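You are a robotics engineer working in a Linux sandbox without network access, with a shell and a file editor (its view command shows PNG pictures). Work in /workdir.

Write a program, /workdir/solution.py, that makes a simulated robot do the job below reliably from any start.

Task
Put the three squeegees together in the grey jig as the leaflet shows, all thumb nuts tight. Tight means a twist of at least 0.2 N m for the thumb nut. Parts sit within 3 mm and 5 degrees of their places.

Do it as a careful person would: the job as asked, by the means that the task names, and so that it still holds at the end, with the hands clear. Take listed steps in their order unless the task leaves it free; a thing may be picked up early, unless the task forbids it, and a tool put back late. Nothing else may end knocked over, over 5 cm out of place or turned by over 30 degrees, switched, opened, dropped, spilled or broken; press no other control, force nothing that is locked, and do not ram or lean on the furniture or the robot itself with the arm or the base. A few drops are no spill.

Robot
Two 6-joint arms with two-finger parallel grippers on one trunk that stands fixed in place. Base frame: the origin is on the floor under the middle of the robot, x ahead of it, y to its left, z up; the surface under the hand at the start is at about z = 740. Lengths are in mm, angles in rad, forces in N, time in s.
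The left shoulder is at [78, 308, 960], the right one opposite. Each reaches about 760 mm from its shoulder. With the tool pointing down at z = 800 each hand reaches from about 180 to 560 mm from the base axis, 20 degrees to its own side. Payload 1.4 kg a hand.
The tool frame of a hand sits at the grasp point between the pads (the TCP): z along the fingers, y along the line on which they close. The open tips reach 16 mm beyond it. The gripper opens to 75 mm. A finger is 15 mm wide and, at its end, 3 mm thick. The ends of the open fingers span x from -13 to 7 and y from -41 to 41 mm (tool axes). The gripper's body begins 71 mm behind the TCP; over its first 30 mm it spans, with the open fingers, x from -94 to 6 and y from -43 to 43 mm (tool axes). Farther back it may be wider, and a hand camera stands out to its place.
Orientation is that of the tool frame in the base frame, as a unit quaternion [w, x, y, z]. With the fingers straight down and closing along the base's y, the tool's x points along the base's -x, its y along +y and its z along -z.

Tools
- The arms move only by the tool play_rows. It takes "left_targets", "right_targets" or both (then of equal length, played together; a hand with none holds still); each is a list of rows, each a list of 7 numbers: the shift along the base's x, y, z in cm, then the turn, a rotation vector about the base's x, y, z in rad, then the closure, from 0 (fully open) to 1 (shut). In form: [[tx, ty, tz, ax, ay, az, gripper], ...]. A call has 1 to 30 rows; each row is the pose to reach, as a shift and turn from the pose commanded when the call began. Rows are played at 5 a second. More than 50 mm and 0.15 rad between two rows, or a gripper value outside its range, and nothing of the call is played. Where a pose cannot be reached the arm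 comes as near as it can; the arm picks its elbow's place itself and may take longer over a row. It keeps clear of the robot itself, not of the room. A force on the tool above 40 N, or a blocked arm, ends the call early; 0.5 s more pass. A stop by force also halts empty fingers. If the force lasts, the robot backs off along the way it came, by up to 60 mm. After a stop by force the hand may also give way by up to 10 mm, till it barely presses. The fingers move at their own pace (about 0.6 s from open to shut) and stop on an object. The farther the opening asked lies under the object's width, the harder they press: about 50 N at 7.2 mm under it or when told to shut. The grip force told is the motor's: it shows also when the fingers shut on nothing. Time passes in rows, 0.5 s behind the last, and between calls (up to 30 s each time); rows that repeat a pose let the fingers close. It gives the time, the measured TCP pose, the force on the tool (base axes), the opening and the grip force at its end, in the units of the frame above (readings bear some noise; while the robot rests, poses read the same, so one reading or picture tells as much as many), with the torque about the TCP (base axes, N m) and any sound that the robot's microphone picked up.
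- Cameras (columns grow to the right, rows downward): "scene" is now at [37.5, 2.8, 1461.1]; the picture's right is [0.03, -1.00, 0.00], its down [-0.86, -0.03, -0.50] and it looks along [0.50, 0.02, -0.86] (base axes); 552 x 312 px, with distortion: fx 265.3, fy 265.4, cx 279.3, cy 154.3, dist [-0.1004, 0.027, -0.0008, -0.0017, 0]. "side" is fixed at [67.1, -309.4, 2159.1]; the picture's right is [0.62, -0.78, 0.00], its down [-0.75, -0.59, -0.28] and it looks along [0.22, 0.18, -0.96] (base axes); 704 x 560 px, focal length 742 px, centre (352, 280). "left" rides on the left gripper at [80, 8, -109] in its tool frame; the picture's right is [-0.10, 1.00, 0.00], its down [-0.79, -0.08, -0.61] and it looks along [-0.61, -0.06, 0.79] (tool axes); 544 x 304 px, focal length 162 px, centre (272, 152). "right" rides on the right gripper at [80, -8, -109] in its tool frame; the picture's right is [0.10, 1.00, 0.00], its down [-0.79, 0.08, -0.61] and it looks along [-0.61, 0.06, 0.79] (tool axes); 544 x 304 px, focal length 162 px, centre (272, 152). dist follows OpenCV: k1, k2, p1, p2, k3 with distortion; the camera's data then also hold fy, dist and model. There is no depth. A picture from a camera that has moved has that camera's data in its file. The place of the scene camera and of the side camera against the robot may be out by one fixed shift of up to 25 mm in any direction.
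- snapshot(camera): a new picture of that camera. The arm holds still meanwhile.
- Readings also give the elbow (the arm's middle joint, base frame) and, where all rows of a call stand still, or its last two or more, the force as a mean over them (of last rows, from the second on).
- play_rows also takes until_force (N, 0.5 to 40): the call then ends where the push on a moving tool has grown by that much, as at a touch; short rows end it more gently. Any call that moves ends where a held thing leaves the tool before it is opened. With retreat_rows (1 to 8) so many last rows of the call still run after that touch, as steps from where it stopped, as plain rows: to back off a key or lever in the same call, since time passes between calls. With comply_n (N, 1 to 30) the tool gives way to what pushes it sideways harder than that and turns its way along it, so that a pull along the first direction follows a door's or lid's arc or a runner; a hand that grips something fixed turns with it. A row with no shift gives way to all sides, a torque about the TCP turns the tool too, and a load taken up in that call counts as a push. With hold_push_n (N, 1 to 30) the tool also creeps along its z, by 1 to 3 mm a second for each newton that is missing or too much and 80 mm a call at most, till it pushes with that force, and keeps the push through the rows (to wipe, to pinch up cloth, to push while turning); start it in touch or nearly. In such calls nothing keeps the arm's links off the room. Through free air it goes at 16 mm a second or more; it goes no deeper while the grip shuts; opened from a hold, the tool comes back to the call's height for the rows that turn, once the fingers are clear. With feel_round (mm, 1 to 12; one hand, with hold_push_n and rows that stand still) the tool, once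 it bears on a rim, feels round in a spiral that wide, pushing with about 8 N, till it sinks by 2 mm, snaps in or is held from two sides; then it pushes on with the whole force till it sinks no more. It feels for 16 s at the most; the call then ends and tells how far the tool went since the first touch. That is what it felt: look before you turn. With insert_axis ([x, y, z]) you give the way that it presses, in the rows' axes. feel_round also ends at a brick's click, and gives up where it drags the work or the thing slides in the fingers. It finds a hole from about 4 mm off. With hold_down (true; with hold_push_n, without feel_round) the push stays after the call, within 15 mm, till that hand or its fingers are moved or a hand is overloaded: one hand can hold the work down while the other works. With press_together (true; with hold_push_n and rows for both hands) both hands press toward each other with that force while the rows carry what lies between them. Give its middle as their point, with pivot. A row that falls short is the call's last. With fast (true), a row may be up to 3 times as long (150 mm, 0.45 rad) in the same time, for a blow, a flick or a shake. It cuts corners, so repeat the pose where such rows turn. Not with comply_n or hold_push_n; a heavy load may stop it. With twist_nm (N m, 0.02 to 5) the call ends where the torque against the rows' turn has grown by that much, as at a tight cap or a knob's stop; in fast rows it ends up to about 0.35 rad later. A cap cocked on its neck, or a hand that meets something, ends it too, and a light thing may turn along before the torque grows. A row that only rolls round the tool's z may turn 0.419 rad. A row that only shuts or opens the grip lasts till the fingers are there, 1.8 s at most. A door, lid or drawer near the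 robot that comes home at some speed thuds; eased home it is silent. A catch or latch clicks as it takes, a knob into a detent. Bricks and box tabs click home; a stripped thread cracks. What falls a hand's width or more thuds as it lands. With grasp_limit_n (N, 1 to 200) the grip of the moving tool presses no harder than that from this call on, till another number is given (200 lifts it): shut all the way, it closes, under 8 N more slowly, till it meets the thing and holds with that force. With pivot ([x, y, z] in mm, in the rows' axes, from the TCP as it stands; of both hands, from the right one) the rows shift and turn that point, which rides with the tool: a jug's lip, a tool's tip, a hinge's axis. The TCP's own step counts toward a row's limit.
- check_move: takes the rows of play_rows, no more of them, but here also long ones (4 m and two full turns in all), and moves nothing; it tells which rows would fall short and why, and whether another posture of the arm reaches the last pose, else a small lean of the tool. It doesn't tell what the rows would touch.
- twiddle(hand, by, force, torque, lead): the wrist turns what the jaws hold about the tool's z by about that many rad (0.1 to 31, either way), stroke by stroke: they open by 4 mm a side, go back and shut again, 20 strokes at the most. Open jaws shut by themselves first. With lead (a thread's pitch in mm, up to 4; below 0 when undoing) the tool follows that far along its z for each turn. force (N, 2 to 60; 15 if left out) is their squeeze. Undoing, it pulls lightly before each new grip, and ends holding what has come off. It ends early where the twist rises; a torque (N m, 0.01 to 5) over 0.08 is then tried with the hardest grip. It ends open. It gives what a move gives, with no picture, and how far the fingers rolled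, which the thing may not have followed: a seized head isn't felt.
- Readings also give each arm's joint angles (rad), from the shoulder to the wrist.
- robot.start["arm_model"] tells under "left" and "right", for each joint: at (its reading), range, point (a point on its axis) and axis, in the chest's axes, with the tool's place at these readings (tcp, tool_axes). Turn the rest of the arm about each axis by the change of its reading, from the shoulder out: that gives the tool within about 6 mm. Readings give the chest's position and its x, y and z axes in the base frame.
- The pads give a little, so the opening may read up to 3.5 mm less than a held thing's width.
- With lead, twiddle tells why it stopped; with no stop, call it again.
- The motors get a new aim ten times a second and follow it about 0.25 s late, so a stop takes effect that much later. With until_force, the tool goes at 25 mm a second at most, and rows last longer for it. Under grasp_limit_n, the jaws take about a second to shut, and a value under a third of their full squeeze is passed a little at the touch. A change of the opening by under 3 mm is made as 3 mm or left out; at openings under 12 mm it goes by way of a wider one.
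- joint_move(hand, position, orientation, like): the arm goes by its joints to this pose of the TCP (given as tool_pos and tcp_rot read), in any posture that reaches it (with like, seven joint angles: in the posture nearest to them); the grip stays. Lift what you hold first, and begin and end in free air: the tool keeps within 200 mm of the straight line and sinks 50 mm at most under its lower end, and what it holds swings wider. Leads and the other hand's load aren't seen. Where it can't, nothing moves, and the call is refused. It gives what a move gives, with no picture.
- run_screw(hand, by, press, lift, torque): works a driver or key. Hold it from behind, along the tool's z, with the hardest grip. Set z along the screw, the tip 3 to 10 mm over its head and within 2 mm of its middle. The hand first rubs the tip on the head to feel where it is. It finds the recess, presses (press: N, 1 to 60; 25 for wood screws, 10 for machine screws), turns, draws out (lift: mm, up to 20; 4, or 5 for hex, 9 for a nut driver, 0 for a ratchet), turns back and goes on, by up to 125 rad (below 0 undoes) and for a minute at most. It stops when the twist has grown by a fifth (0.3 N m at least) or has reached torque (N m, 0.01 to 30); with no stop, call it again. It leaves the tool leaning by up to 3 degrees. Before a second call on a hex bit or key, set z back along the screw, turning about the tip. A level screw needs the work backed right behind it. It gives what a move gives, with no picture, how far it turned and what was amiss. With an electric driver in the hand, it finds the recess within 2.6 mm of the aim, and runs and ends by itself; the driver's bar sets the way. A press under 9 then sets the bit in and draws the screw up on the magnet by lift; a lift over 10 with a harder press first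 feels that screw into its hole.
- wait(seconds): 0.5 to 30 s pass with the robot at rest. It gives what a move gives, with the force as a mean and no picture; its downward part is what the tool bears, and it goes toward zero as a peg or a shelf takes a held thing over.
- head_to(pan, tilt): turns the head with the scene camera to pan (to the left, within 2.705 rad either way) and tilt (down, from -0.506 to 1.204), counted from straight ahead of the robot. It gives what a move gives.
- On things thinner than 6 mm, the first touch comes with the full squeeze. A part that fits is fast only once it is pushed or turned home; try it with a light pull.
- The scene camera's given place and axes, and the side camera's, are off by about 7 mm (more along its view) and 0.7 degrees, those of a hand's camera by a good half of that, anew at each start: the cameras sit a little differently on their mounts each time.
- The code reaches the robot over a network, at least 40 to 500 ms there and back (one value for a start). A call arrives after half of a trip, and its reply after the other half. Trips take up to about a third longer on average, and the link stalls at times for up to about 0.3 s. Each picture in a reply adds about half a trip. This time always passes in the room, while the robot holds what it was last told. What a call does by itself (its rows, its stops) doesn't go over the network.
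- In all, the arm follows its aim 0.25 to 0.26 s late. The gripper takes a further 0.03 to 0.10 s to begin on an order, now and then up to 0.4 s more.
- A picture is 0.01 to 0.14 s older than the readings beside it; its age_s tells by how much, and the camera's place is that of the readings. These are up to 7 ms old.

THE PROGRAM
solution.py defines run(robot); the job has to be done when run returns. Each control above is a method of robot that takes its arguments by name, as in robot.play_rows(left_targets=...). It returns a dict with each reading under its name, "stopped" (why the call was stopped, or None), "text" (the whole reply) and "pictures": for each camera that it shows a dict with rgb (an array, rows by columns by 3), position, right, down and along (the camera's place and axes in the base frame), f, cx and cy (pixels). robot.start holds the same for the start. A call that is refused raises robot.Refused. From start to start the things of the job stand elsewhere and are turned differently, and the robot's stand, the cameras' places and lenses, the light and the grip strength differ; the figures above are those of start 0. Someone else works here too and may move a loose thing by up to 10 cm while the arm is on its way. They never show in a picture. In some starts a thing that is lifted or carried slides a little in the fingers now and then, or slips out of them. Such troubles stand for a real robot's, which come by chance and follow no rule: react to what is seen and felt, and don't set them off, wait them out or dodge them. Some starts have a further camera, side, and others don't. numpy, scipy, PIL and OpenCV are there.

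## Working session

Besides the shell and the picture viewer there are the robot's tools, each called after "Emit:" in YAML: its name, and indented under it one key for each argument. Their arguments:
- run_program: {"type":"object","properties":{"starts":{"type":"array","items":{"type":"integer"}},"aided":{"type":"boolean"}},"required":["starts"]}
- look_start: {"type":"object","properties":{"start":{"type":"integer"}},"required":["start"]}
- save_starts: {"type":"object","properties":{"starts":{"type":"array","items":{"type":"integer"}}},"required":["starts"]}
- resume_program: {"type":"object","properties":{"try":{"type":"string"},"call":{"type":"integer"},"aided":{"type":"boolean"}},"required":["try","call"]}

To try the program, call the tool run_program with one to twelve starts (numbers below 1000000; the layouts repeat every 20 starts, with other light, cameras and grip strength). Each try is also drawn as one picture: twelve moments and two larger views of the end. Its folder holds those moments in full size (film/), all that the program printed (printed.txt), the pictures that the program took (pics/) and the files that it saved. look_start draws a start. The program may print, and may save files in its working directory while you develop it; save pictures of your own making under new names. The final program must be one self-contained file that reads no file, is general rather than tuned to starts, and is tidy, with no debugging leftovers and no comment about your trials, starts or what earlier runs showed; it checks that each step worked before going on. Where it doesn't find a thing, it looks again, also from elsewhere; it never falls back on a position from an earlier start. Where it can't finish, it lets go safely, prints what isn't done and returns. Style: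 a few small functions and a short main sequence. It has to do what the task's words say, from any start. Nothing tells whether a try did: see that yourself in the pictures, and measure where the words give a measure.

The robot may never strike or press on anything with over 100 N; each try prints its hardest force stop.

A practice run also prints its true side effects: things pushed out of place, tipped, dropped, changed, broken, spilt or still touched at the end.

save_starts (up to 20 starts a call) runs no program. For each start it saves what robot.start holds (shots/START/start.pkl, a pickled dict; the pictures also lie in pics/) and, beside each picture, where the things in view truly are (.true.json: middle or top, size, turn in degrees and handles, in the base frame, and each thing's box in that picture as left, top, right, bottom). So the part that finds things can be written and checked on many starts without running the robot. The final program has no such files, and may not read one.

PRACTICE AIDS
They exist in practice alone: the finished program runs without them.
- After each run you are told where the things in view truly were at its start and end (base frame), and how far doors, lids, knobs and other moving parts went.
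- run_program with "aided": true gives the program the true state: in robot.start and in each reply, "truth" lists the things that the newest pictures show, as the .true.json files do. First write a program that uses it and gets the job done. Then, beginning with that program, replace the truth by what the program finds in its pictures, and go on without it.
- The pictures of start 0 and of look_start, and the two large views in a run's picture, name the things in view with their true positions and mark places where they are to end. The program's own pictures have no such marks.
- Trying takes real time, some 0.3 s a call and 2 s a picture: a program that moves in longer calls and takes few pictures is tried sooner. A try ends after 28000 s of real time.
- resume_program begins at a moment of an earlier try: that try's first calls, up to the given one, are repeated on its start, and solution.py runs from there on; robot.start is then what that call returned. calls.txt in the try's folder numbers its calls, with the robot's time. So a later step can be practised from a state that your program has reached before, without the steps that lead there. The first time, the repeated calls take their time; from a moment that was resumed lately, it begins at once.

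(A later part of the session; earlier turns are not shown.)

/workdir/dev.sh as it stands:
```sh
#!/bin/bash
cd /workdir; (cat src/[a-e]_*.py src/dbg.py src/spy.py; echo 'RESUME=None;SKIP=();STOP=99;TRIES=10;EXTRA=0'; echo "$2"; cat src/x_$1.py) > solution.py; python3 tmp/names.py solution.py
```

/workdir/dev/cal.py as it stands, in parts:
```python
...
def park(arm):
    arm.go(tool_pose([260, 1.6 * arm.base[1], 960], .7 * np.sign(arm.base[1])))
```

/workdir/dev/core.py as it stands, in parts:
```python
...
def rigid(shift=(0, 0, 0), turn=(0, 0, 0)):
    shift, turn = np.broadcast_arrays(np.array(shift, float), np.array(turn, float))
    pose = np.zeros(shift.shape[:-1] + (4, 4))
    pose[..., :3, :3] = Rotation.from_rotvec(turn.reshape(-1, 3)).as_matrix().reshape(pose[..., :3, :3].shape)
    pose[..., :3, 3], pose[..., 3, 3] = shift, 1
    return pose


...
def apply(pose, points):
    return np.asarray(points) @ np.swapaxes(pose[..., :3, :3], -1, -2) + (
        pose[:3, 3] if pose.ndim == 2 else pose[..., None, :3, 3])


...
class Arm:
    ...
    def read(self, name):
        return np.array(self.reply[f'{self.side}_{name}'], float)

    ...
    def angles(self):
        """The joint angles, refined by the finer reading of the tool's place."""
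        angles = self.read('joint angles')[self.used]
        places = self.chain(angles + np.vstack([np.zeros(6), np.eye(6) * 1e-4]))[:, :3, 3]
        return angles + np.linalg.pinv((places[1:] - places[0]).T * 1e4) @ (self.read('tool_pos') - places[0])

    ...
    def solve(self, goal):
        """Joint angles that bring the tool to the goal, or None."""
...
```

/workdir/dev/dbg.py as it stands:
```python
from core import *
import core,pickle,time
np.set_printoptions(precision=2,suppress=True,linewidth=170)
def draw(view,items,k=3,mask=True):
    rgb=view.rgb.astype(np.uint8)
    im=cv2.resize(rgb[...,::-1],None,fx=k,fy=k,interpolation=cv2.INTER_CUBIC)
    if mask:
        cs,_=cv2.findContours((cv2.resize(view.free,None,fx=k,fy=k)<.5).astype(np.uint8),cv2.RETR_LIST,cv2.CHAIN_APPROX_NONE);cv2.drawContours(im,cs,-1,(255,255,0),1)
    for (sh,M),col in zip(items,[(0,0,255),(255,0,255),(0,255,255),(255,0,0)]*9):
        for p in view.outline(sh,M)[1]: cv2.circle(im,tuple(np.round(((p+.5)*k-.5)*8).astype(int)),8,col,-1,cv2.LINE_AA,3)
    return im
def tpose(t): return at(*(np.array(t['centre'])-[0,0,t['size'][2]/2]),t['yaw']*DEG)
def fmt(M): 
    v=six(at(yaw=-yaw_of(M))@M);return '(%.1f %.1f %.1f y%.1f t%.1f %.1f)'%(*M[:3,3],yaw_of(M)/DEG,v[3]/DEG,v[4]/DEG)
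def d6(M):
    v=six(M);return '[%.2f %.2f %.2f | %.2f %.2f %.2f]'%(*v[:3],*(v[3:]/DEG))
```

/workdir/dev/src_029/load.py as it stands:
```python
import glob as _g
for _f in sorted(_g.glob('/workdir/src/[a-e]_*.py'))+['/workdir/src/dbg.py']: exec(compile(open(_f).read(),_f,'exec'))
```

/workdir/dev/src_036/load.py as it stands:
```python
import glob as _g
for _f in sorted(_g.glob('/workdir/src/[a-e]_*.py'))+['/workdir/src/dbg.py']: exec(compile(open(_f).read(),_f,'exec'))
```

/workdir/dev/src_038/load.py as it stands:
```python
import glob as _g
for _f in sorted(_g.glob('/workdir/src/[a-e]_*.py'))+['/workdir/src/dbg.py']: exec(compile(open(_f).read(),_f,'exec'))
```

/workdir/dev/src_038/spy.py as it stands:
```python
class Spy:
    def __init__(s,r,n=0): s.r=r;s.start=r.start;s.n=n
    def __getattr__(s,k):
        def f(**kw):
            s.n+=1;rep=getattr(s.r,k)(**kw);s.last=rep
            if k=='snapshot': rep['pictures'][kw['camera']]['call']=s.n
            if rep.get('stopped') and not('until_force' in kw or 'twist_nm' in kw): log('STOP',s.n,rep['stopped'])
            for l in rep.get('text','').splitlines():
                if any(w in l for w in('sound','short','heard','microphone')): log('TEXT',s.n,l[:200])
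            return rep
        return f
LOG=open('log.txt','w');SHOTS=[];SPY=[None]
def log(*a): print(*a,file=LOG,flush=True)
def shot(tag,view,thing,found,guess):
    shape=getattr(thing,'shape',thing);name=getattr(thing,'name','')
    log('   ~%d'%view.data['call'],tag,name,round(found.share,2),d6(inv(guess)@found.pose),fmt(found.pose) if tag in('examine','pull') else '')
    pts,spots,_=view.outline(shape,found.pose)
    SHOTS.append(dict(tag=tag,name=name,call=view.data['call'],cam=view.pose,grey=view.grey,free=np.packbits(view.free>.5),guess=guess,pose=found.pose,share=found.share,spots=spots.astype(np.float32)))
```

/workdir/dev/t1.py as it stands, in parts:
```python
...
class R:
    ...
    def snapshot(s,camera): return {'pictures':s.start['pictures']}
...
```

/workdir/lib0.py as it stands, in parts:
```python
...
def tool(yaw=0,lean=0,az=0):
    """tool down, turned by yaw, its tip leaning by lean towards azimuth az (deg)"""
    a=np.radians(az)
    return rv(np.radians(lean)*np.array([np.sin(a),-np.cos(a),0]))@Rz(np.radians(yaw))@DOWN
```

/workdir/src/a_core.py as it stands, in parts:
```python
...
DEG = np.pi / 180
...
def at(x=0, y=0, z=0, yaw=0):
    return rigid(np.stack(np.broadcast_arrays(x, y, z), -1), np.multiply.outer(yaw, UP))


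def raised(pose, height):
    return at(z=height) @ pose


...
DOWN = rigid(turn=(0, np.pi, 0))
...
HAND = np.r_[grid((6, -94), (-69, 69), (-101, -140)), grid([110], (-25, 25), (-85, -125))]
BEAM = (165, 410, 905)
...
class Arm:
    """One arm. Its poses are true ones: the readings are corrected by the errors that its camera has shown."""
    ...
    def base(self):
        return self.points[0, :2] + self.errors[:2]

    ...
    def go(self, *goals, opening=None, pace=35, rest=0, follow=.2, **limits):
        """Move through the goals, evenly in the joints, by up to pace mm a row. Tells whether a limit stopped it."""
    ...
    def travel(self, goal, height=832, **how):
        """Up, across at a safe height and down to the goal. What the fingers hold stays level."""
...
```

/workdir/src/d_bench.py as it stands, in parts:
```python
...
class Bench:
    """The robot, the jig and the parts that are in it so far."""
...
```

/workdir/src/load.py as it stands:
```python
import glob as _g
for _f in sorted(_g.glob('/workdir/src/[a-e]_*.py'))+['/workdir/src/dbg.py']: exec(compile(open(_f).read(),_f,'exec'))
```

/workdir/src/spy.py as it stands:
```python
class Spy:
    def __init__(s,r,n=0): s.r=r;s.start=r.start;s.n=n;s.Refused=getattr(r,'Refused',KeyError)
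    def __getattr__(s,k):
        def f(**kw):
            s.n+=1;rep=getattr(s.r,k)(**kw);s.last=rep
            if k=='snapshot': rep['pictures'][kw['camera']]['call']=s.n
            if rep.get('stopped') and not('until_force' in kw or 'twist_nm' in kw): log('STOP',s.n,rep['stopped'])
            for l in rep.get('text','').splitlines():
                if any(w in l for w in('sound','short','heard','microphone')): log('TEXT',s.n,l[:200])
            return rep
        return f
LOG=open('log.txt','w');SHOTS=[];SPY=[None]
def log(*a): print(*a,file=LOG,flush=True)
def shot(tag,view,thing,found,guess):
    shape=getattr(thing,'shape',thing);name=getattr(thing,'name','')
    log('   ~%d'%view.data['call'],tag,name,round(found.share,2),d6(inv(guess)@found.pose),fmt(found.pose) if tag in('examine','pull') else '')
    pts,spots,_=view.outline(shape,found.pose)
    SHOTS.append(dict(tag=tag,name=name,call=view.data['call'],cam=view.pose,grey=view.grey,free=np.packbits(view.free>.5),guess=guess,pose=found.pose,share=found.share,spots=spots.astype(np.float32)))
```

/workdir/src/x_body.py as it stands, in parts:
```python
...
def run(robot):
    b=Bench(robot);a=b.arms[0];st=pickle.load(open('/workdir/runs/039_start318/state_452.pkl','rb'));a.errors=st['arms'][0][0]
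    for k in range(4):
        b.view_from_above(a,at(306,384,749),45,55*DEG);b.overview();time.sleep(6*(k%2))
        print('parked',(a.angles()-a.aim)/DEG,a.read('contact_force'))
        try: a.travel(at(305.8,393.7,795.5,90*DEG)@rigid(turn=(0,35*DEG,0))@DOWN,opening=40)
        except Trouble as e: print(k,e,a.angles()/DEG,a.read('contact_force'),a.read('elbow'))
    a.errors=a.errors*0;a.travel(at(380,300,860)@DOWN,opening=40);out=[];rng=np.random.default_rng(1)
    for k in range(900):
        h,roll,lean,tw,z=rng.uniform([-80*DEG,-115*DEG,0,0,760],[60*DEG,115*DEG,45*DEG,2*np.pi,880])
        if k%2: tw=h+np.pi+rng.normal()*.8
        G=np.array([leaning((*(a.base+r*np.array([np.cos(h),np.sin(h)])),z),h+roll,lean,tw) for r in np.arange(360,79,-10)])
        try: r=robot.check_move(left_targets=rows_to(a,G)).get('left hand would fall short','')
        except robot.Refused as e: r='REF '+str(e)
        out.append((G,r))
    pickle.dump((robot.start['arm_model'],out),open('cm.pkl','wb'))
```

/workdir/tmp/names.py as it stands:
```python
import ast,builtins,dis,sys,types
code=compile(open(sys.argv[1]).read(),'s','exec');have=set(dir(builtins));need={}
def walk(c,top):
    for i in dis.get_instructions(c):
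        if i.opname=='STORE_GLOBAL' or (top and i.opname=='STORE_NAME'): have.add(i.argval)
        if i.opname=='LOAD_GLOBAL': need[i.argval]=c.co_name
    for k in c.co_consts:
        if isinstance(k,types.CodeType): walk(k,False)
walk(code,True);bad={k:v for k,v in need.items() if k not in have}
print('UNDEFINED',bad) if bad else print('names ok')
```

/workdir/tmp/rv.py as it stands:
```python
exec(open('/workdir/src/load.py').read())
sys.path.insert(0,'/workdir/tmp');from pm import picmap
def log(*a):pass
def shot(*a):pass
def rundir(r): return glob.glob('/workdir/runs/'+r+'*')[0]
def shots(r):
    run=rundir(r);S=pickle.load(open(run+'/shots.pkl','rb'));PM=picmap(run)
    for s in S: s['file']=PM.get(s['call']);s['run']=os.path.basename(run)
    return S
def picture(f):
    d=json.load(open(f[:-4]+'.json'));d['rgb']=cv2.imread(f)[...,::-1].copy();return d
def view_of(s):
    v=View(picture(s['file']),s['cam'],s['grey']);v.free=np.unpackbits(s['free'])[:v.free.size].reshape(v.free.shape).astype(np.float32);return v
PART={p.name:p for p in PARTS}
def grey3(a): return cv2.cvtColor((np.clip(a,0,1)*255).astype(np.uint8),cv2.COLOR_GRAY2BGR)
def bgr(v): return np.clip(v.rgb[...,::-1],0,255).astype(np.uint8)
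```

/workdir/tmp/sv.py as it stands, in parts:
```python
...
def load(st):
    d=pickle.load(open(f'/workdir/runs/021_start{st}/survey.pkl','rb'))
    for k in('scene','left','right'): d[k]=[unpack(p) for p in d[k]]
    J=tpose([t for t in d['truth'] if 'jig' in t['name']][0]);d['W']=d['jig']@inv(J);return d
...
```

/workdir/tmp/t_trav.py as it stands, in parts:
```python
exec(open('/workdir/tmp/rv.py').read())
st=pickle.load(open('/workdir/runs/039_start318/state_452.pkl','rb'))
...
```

Emit:
run_program:
  starts: [318]

```text
start 318: the program ran to its end; ended at 138 s after 926 calls; force stops 0; side effects: none; picture: runs/040_start318/film.png
truly, at the start (base frame, mm): squeegee jig middle [450.0, -50.0, 752.0], turned -90.0 degrees; long squeegee handle middle [639.0, 297.0, 763.0], turned 93.0 degrees; orange squeegee rubber middle [584.0, -338.0, 760.0], turned -93.0 degrees; long clamp bar middle [382.0, -327.0, 759.0], turned -93.0 degrees; medium squeegee handle middle [498.0, 245.0, 766.0], turned -90.0 degrees; green squeegee rubber middle [516.0, -334.0, 760.0], turned -93.0 degrees; medium clamp bar middle [332.0, -324.0, 759.0], turned -93.0 degrees; short squeegee handle middle [411.0, 245.0, 766.0], turned -90.0 degrees; blue squeegee rubber middle [448.0, -331.0, 760.0], turned -93.0 degrees; short clamp bar middle [282.0, -322.0, 759.0], turned -93.0 degrees; thumb nut middle [477.0, 356.0, 757.0], turned -171.0 degrees; thumb nut middle [430.0, 328.0, 757.0], turned 71.0 degrees; thumb nut middle [266.0, 202.0, 752.0], turned 149.0 degrees; thumb nut middle [376.0, 361.0, 757.0], turned -8.0 degrees; thumb nut middle [297.0, 315.0, 757.0], turned -172.0 degrees; thumb nut middle [314.0, 390.0, 753.0], turned 180.0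 degrees
truly, at the end (base frame, mm): squeegee jig middle [450.0, -50.0, 752.0], turned -90.0 degrees; long squeegee handle middle [639.0, 297.0, 763.0], turned 93.0 degrees; orange squeegee rubber middle [584.0, -338.0, 760.0], turned -93.0 degrees; long clamp bar middle [382.0, -327.0, 759.0], turned -93.0 degrees; medium squeegee handle middle [498.0, 245.0, 766.0], turned -90.0 degrees; green squeegee rubber middle [516.0, -334.0, 760.0], turned -93.0 degrees; medium clamp bar middle [332.0, -324.0, 759.0], turned -93.0 degrees; short squeegee handle middle [411.0, 245.0, 766.0], turned -90.0 degrees; blue squeegee rubber middle [448.0, -331.0, 760.0], turned -93.0 degrees; short clamp bar middle [282.0, -322.0, 759.0], turned -93.0 degrees; thumb nut middle [477.0, 356.0, 757.0], turned -171.0 degrees; thumb nut middle [430.0, 328.0, 757.0], turned 71.0 degrees; thumb nut middle [266.0, 202.0, 752.0], turned 149.0 degrees; thumb nut middle [376.0, 361.0, 757.0], turned -8.0 degrees; thumb nut middle [297.0, 315.0, 757.0], turned -172.0 degrees; thumb nut middle [314.0, 390.0, 753.0], turned 180.0 degrees
parked [-0.03 -0.07  0.01  0.12 -0.03  0.17] [-1.1 -1.4 -0.5]
0 stopped in row 7 (left hand): the arm was blocked; the commanded pose is now the measured one [-39.31  23.9   99.09  69.58  86.    17.48] [1.2 1.1 1.5] [ 158.   379.9 1200.9]
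parked [-0.08  0.6  -0.31 -0.46 -0.19  0.18] [0.1 0.2 1. ]
1 stopped in row 3 (left hand): the arm was blocked; the commanded pose is now the measured one [-41.68  12.16  98.19  70.05  89.59   0.92] [-0.4 -0.2 -0.9] [ 117.1  349.9 1217.9]
parked [ 0.01 -0.2   0.04 -0.04 -0.13 -0.07] [-0.5 -0.3 -0.6]
2 stopped in row 7 (left hand): the arm was blocked; the commanded pose is now the measured one [-39.82  20.53  99.75  69.36  87.29  13.93] [1.1 0.1 0.5] [ 146.1  372.1 1207. ]
parked [ 0.21  0.42 -0.02 -0.45 -0.03  0.26] [ 0.2  0.  -0.4]
3 stopped in row 6 (left hand): the arm was blocked; the commanded pose is now the measured one [-39.66  20.17  98.18  70.21  87.97  11.92] [ 0.4 -0.3  0.6] [ 145.8  371.  1208.1]
```

```bash
cd /workdir && cat > src/x_blk.py <<'E'
def run(robot):
    b=Bench(robot);a=b.arms[0];st=pickle.load(open('/workdir/runs/039_start318/state_452.pkl','rb'));a.errors=st['arms'][0][0];b.arms[1].park()
    G=at(305.8,393.7,835.5,90*DEG)@rigid(turn=(0,35*DEG,0))@DOWN;U=at(305.8,393.7,835.5,90*DEG)@DOWN;P=at(260,1.6*a.base[1],960,.7)@DOWN
    def pre(): a.go(opening=40,rest=3);a.travel(G)
    T=dict(orig=lambda:a.travel(G,opening=40),noopen=lambda:a.travel(G),pre=pre,upright=lambda:a.travel(U,opening=40),upno=lambda:a.travel(U),direct=lambda:a.go(G,opening=40),directno=lambda:a.go(G),slow=lambda:a.travel(G,opening=40,pace=10),slowno=lambda:a.travel(G,pace=10),down=lambda:a.go(raised(P,-100),opening=40,pace=17),downno=lambda:a.go(raised(P,-100),pace=17))
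    for name,f in T.items():
        res=[]
        for k in range(4):
            try:
                a.go(raised(U,30),opening=75);a.travel(P)
            except Trouble as e: res.append('P!');a.go(P)
            t=a.reply['clock']
            try: f();res.append('ok%.1f'%(a.reply['clock']-t))
            except Trouble as e: res.append(str(e)[11:18]+'%.1f w%d'%(a.reply['clock']-t,a.read('grip_width')))
        print(name,res)
E
./dev.sh blk
cat > tmp/t_body.py <<'E'
exec(open('/workdir/tmp/rv.py').read());import re,collections
class R: start=pickle.load(open('/workdir/runs/039_start318/state_452.pkl','rb'))['start']
a=Arm(R(),'left');_,out=pickle.load(open('/workdir/runs/040_start318/cm.pkl','rb'))
print(collections.Counter(re.sub(r'[\d.]+','',r.split('(')[-1].split(';')[0]) for G,r in out))
D=[]
for G,r in out:
    m=re.search(r"\(row (\d+): the arm would meet the robot's body",r)
    if m and int(m[1])>1:
        k=int(m[1])-1;q,miss=a.solve(G[k-1:k+1]);D.append((G[k-1],G[k],q[0],q[1],miss[0],miss[1]))
pickle.dump(D,open('/workdir/tmp/body.pkl','wb'))
dep=np.array([(BEAM-abs(apply(d[1],HAND))).min(-1).max() for d in D]);print(len(D),np.percentile(dep,[0,2,10,25,50,75,90,98,100]))
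for d,x in sorted(zip(D,dep),key=lambda t:t[1])[:60:3]: print(round(x),fmt(d[1]@DOWN),np.round(d[3]/DEG))
E
python3 tmp/t_body.py
```

```text
names ok
Counter({"row : the arm would meet the robot's body": 746, ' is at the shoulder)': 154})
660 [-67.45 -58.98 -44.72 -27.46  -1.59  18.29  32.18  48.03  69.06]
-67 (154.5 453.4 865.3 y161.4 t6.4 -5.1) [-68.  -9. 140.  56.  95.  94.]
-66 (159.7 450.1 857.7 y-48.2 t-12.3 -2.6) [-44.  -2. 137.  58.  88. -93.]
-63 (176.0 437.8 871.4 y138.4 t-2.6 -6.4) [-58. -18. 144.  50.  96.  80.]
-61 (167.2 444.8 847.6 y128.3 t20.3 1.3) [-61.  11. 129.  60.  96.  69.]
-60 (209.4 313.2 879.5 y3.4 t0.0 0.0) [ -5. -13. 139.  54.  90.  -1.]
-59 (185.6 266.5 857.4 y-119.0 t-8.0 -11.3) [  21.  -18.  148.   60.   80. -100.]
-58 (178.9 435.4 850.3 y-59.8 t-16.6 -12.4) [ -43.    4.  133.   62.   82. -106.]
-57 (171.1 345.6 873.5 y5.6 t-9.4 8.3) [-24.  -8. 140.  59.  84. -19.]
-56 (177.5 244.5 867.4 y2.5 t0.7 5.1) [ 17. -12. 143.  54.  89.  20.]
-55 (159.9 82.0 876.8 y4.3 t2.6 37.6) [ 42.  29. 109.  71.  66.  39.]
-54 (197.9 276.0 863.7 y-20.3 t4.1 10.4) [ 17.  -2. 138.  55.  95.  -4.]
-53 (157.2 439.7 861.5 y95.3 t19.3 8.1) [-55.  11. 126.  62. 100.  40.]
-52 (182.2 344.6 868.1 y112.3 t4.1 -29.3) [ -4. -18. 146.  66. 116. 113.]
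-51 (169.9 304.8 857.5 y-17.4 t-14.5 18.1) [ -5.   5. 138.  60.  83. -21.]
-50 (177.6 355.6 871.8 y-43.2 t4.1 0.2) [ -6. -27. 150.  54.  93. -50.]
-49 (181.3 230.2 875.3 y-95.6 t0.0 -3.1) [ 42. -23. 146.  55.  88. -54.]
-48 (159.4 289.2 874.7 y89.8 t7.4 -1.5) [-13. -29. 150.  65.  93.  77.]
-47 (185.2 265.0 831.2 y-115.4 t-28.7 -3.5) [ 29.   9. 139.  61.  85. -89.]
-47 (189.9 438.8 816.3 y141.3 t14.1 -29.2) [-38.  13. 133.  56. 114. 112.]
-46 (181.9 167.7 870.6 y-106.2 t0.1 -2.3) [ 57. -11. 140.  50.  88. -50.]
```

Emit:
run_program:
  starts: [318]

```text
start 318: the program ran to its end; ended at 342 s after 137 calls; force stops 0; side effects: none; picture: runs/041_start318/film.png
truly, at the start (base frame, mm): squeegee jig middle [450.0, -50.0, 752.0], turned -90.0 degrees; long squeegee handle middle [639.0, 297.0, 763.0], turned 93.0 degrees; orange squeegee rubber middle [584.0, -338.0, 760.0], turned -93.0 degrees; long clamp bar middle [382.0, -327.0, 759.0], turned -93.0 degrees; medium squeegee handle middle [498.0, 245.0, 766.0], turned -90.0 degrees; green squeegee rubber middle [516.0, -334.0, 760.0], turned -93.0 degrees; medium clamp bar middle [332.0, -324.0, 759.0], turned -93.0 degrees; short squeegee handle middle [411.0, 245.0, 766.0], turned -90.0 degrees; blue squeegee rubber middle [448.0, -331.0, 760.0], turned -93.0 degrees; short clamp bar middle [282.0, -322.0, 759.0], turned -93.0 degrees; thumb nut middle [477.0, 356.0, 757.0], turned -171.0 degrees; thumb nut middle [430.0, 328.0, 757.0], turned 71.0 degrees; thumb nut middle [266.0, 202.0, 752.0], turned 149.0 degrees; thumb nut middle [376.0, 361.0, 757.0], turned -8.0 degrees; thumb nut middle [297.0, 315.0, 757.0], turned -172.0 degrees; thumb nut middle [314.0, 390.0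, 753.0], turned 180.0 degrees
truly, at the end (base frame, mm): squeegee jig middle [450.0, -50.0, 752.0], turned -90.0 degrees; long squeegee handle middle [639.0, 297.0, 763.0], turned 93.0 degrees; orange squeegee rubber middle [584.0, -338.0, 760.0], turned -93.0 degrees; long clamp bar middle [382.0, -327.0, 759.0], turned -93.0 degrees; medium squeegee handle middle [498.0, 245.0, 766.0], turned -90.0 degrees; green squeegee rubber middle [516.0, -334.0, 760.0], turned -93.0 degrees; medium clamp bar middle [332.0, -324.0, 759.0], turned -93.0 degrees; short squeegee handle middle [411.0, 245.0, 766.0], turned -90.0 degrees; blue squeegee rubber middle [448.0, -331.0, 760.0], turned -93.0 degrees; short clamp bar middle [282.0, -322.0, 759.0], turned -93.0 degrees; thumb nut middle [477.0, 356.0, 757.0], turned -171.0 degrees; thumb nut middle [430.0, 328.0, 757.0], turned 71.0 degrees; thumb nut middle [266.0, 202.0, 752.0], turned 149.0 degrees; thumb nut middle [376.0, 361.0, 757.0], turned -8.0 degrees; thumb nut middle [297.0, 315.0, 757.0], turned -172.0 degrees; thumb nut middle [314.0, 390.0, 753.0], turned 180.0 degrees
orig ['row 8 (2.3 w40', 'row 7 (2.1 w40', 'row 7 (2.0 w40', 'row 6 (1.8 w40']
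noopen ['row 8 (2.2 w75', 'row 7 (2.1 w75', 'row 8 (2.3 w75', 'row 6 (1.8 w75']
pre ['row 9 (3.8 w40', 'row 5 (3.0 w40', 'row 6 (3.2 w40', 'row 6 (3.3 w40']
upright ['ok3.5', 'ok3.5', 'ok3.5', 'ok3.5']
upno ['ok3.5', 'ok3.5', 'ok3.5', 'ok3.6']
direct ['row 3 (1.1 w40', 'row 3 (1.2 w40', 'row 3 (1.0 w40', 'row 3 (1.1 w40']
directno ['row 3 (1.2 w75', 'row 3 (1.1 w75', 'row 3 (1.0 w75', 'row 3 (1.1 w75']
slow ['row 12 3.0 w40', 'row 7 (2.0 w40', 'row 11 2.9 w40', 'row 9 (2.4 w40']
slowno ['row 10 2.5 w75', 'row 8 (2.2 w75', 'row 10 2.7 w75', 'row 12 3.0 w75']
down ['ok2.0', 'ok2.0', 'ok2.0', 'ok2.0']
downno ['ok2.0', 'ok2.0', 'ok2.0', 'ok2.0']
```

```bash
cd /workdir && cat > src/x_blk.py <<'E'
def run(robot):
    b=Bench(robot);a=b.arms[0];st=pickle.load(open('/workdir/runs/039_start318/state_452.pkl','rb'));a.errors=st['arms'][0][0];b.arms[1].park()
    G=at(305.8,393.7,835.5,90*DEG)@rigid(turn=(0,35*DEG,0))@DOWN;P=at(260,1.6*a.base[1],960,.7)@DOWN
    a.travel(P);robot.head_to(pan=.9,tilt=.8)
    for k,q in enumerate(np.linspace(a.solve(P)[0],a.solve(G)[0],13)):
        try: a.go(a.tool(q));s='ok'
        except Trouble as e: s=a.reply['text'][:0]+'BLK';robot.snapshot(camera='scene')
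        print(k,s,np.round((a.angles()-q)/DEG,1),a.read('contact_force'),a.read('wrist_torque'))
    a.travel(P)
    try: a.go(G)
    except Trouble: print(a.reply['text'][:900]);robot.snapshot(camera='scene')
E
./dev.sh blk
```

```text
names ok
```

Emit:
run_program:
  starts: [318]

```text
start 318: the program crashed; ended at 23 s after 28 calls; force stops 0; side effects: none; picture: runs/042_start318/film.png
truly, at the start (base frame, mm): squeegee jig middle [450.0, -50.0, 752.0], turned -90.0 degrees; long squeegee handle middle [639.0, 297.0, 763.0], turned 93.0 degrees; orange squeegee rubber middle [584.0, -338.0, 760.0], turned -93.0 degrees; long clamp bar middle [382.0, -327.0, 759.0], turned -93.0 degrees; medium squeegee handle middle [498.0, 245.0, 766.0], turned -90.0 degrees; green squeegee rubber middle [516.0, -334.0, 760.0], turned -93.0 degrees; medium clamp bar middle [332.0, -324.0, 759.0], turned -93.0 degrees; short squeegee handle middle [411.0, 245.0, 766.0], turned -90.0 degrees; blue squeegee rubber middle [448.0, -331.0, 760.0], turned -93.0 degrees; short clamp bar middle [282.0, -322.0, 759.0], turned -93.0 degrees; thumb nut middle [477.0, 356.0, 757.0], turned -171.0 degrees; thumb nut middle [430.0, 328.0, 757.0], turned 71.0 degrees; thumb nut middle [266.0, 202.0, 752.0], turned 149.0 degrees; thumb nut middle [376.0, 361.0, 757.0], turned -8.0 degrees; thumb nut middle [297.0, 315.0, 757.0], turned -172.0 degrees; thumb nut middle [314.0, 390.0, 753.0], turned 180.0 degrees
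truly, at the end (base frame, mm): squeegee jig middle [450.0, -50.0, 752.0], turned -90.0 degrees; long squeegee handle middle [639.0, 297.0, 763.0], turned 93.0 degrees; orange squeegee rubber middle [584.0, -338.0, 760.0], turned -93.0 degrees; long clamp bar middle [382.0, -327.0, 759.0], turned -93.0 degrees; medium squeegee handle middle [498.0, 245.0, 766.0], turned -90.0 degrees; green squeegee rubber middle [516.0, -334.0, 760.0], turned -93.0 degrees; medium clamp bar middle [332.0, -324.0, 759.0], turned -93.0 degrees; short squeegee handle middle [411.0, 245.0, 766.0], turned -90.0 degrees; blue squeegee rubber middle [448.0, -331.0, 760.0], turned -93.0 degrees; short clamp bar middle [282.0, -322.0, 759.0], turned -93.0 degrees; thumb nut middle [477.0, 356.0, 757.0], turned -171.0 degrees; thumb nut middle [430.0, 328.0, 757.0], turned 71.0 degrees; thumb nut middle [266.0, 202.0, 752.0], turned 149.0 degrees; thumb nut middle [376.0, 361.0, 757.0], turned -8.0 degrees; thumb nut middle [297.0, 315.0, 757.0], turned -172.0 degrees; thumb nut middle [314.0, 390.0, 753.0], turned 180.0 degrees
0 ok [ 0.3  0.2 -0.4  0.2  0.3  0. ] [ 0.2 -0.2 -0.6] [ 0.   -0.04 -0.01]
1 ok [-0.2 -0.3  0.1  0.2  0.  -0.3] [-1.  -1.8 -0.8] [-0.03 -0.01  0.01]
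2 BLK [-0.1 -2.1 -0.7  1.2  1.7 -3.3] [ 0.4  0.5 -0.1] [-0.02  0.01  0.  ]
3 BLK [ 0.2 -3.1 -1.2  2.3  2.2 -4.3] [ 1.1 -1.1  0.4] [-0.01  0.    0.01]
4 BLK [ 0.4 -3.9 -0.8  2.6  2.4 -4.6] [ 0.4 -2.2 -0.2] [-0.02  0.    0.02]
5 BLK [ 0.8 -5.1 -1.8  4.1  3.9 -6.6] [0.3 1.5 0.4] [-0.02 -0.01  0.02]
6 BLK [ 1.1 -4.1 -0.9  4.2  2.7 -5. ] [ 0.6 -0.2 -0.6] [-0.02  0.01  0.04]
7 BLK [ 1.3 -4.7 -1.3  4.9  3.3 -5.3] [ 0.3 -0.1  0.1] [-0.05  0.03 -0.02]
8 BLK [ 1.4 -5.3 -1.   4.8  3.5 -5.7] [0.8 0.2 0.2] [-0.02  0.03 -0.02]
9 BLK [ 1.5 -3.6 -0.3  3.7  2.4 -3.9] [ 0.1 -1.2 -0.1] [-0.03  0.01  0.02]
10 BLK [ 1.5 -4.4 -0.8  4.4  3.1 -5.2] [0.8 0.5 0.5] [0.   0.03 0.01]
11 BLK [ 1.4 -3.6 -0.9  4.6  2.6 -4.4] [ 0.3 -0.9  0.1] [ 0.01  0.02 -0.02]
12 BLK [ 1.5 -5.5 -1.4  5.2  4.4 -7.1] [-0.6  0.8  0.2] [0.01 0.01 0.  ]
Traceback (most recent call last):
  File "solution.py", line 1346, in run
    a.travel(P)
    ~~~~~~~~^^^
  File "solution.py", line 455, in travel
    self.go(*way[self.reaches(way)], goal, **how)
    ~~~~~~~^^^^^^^^^^^^^^^^^^^^^^^^^^^^^^^^^^^^^^
  File "solution.py", line 437, in go
    raise Trouble(self.reply['stopped'])
<run_path>.Trouble: stopped in row 6 (left hand): the arm was blocked; the commanded pose is now the measured one
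```

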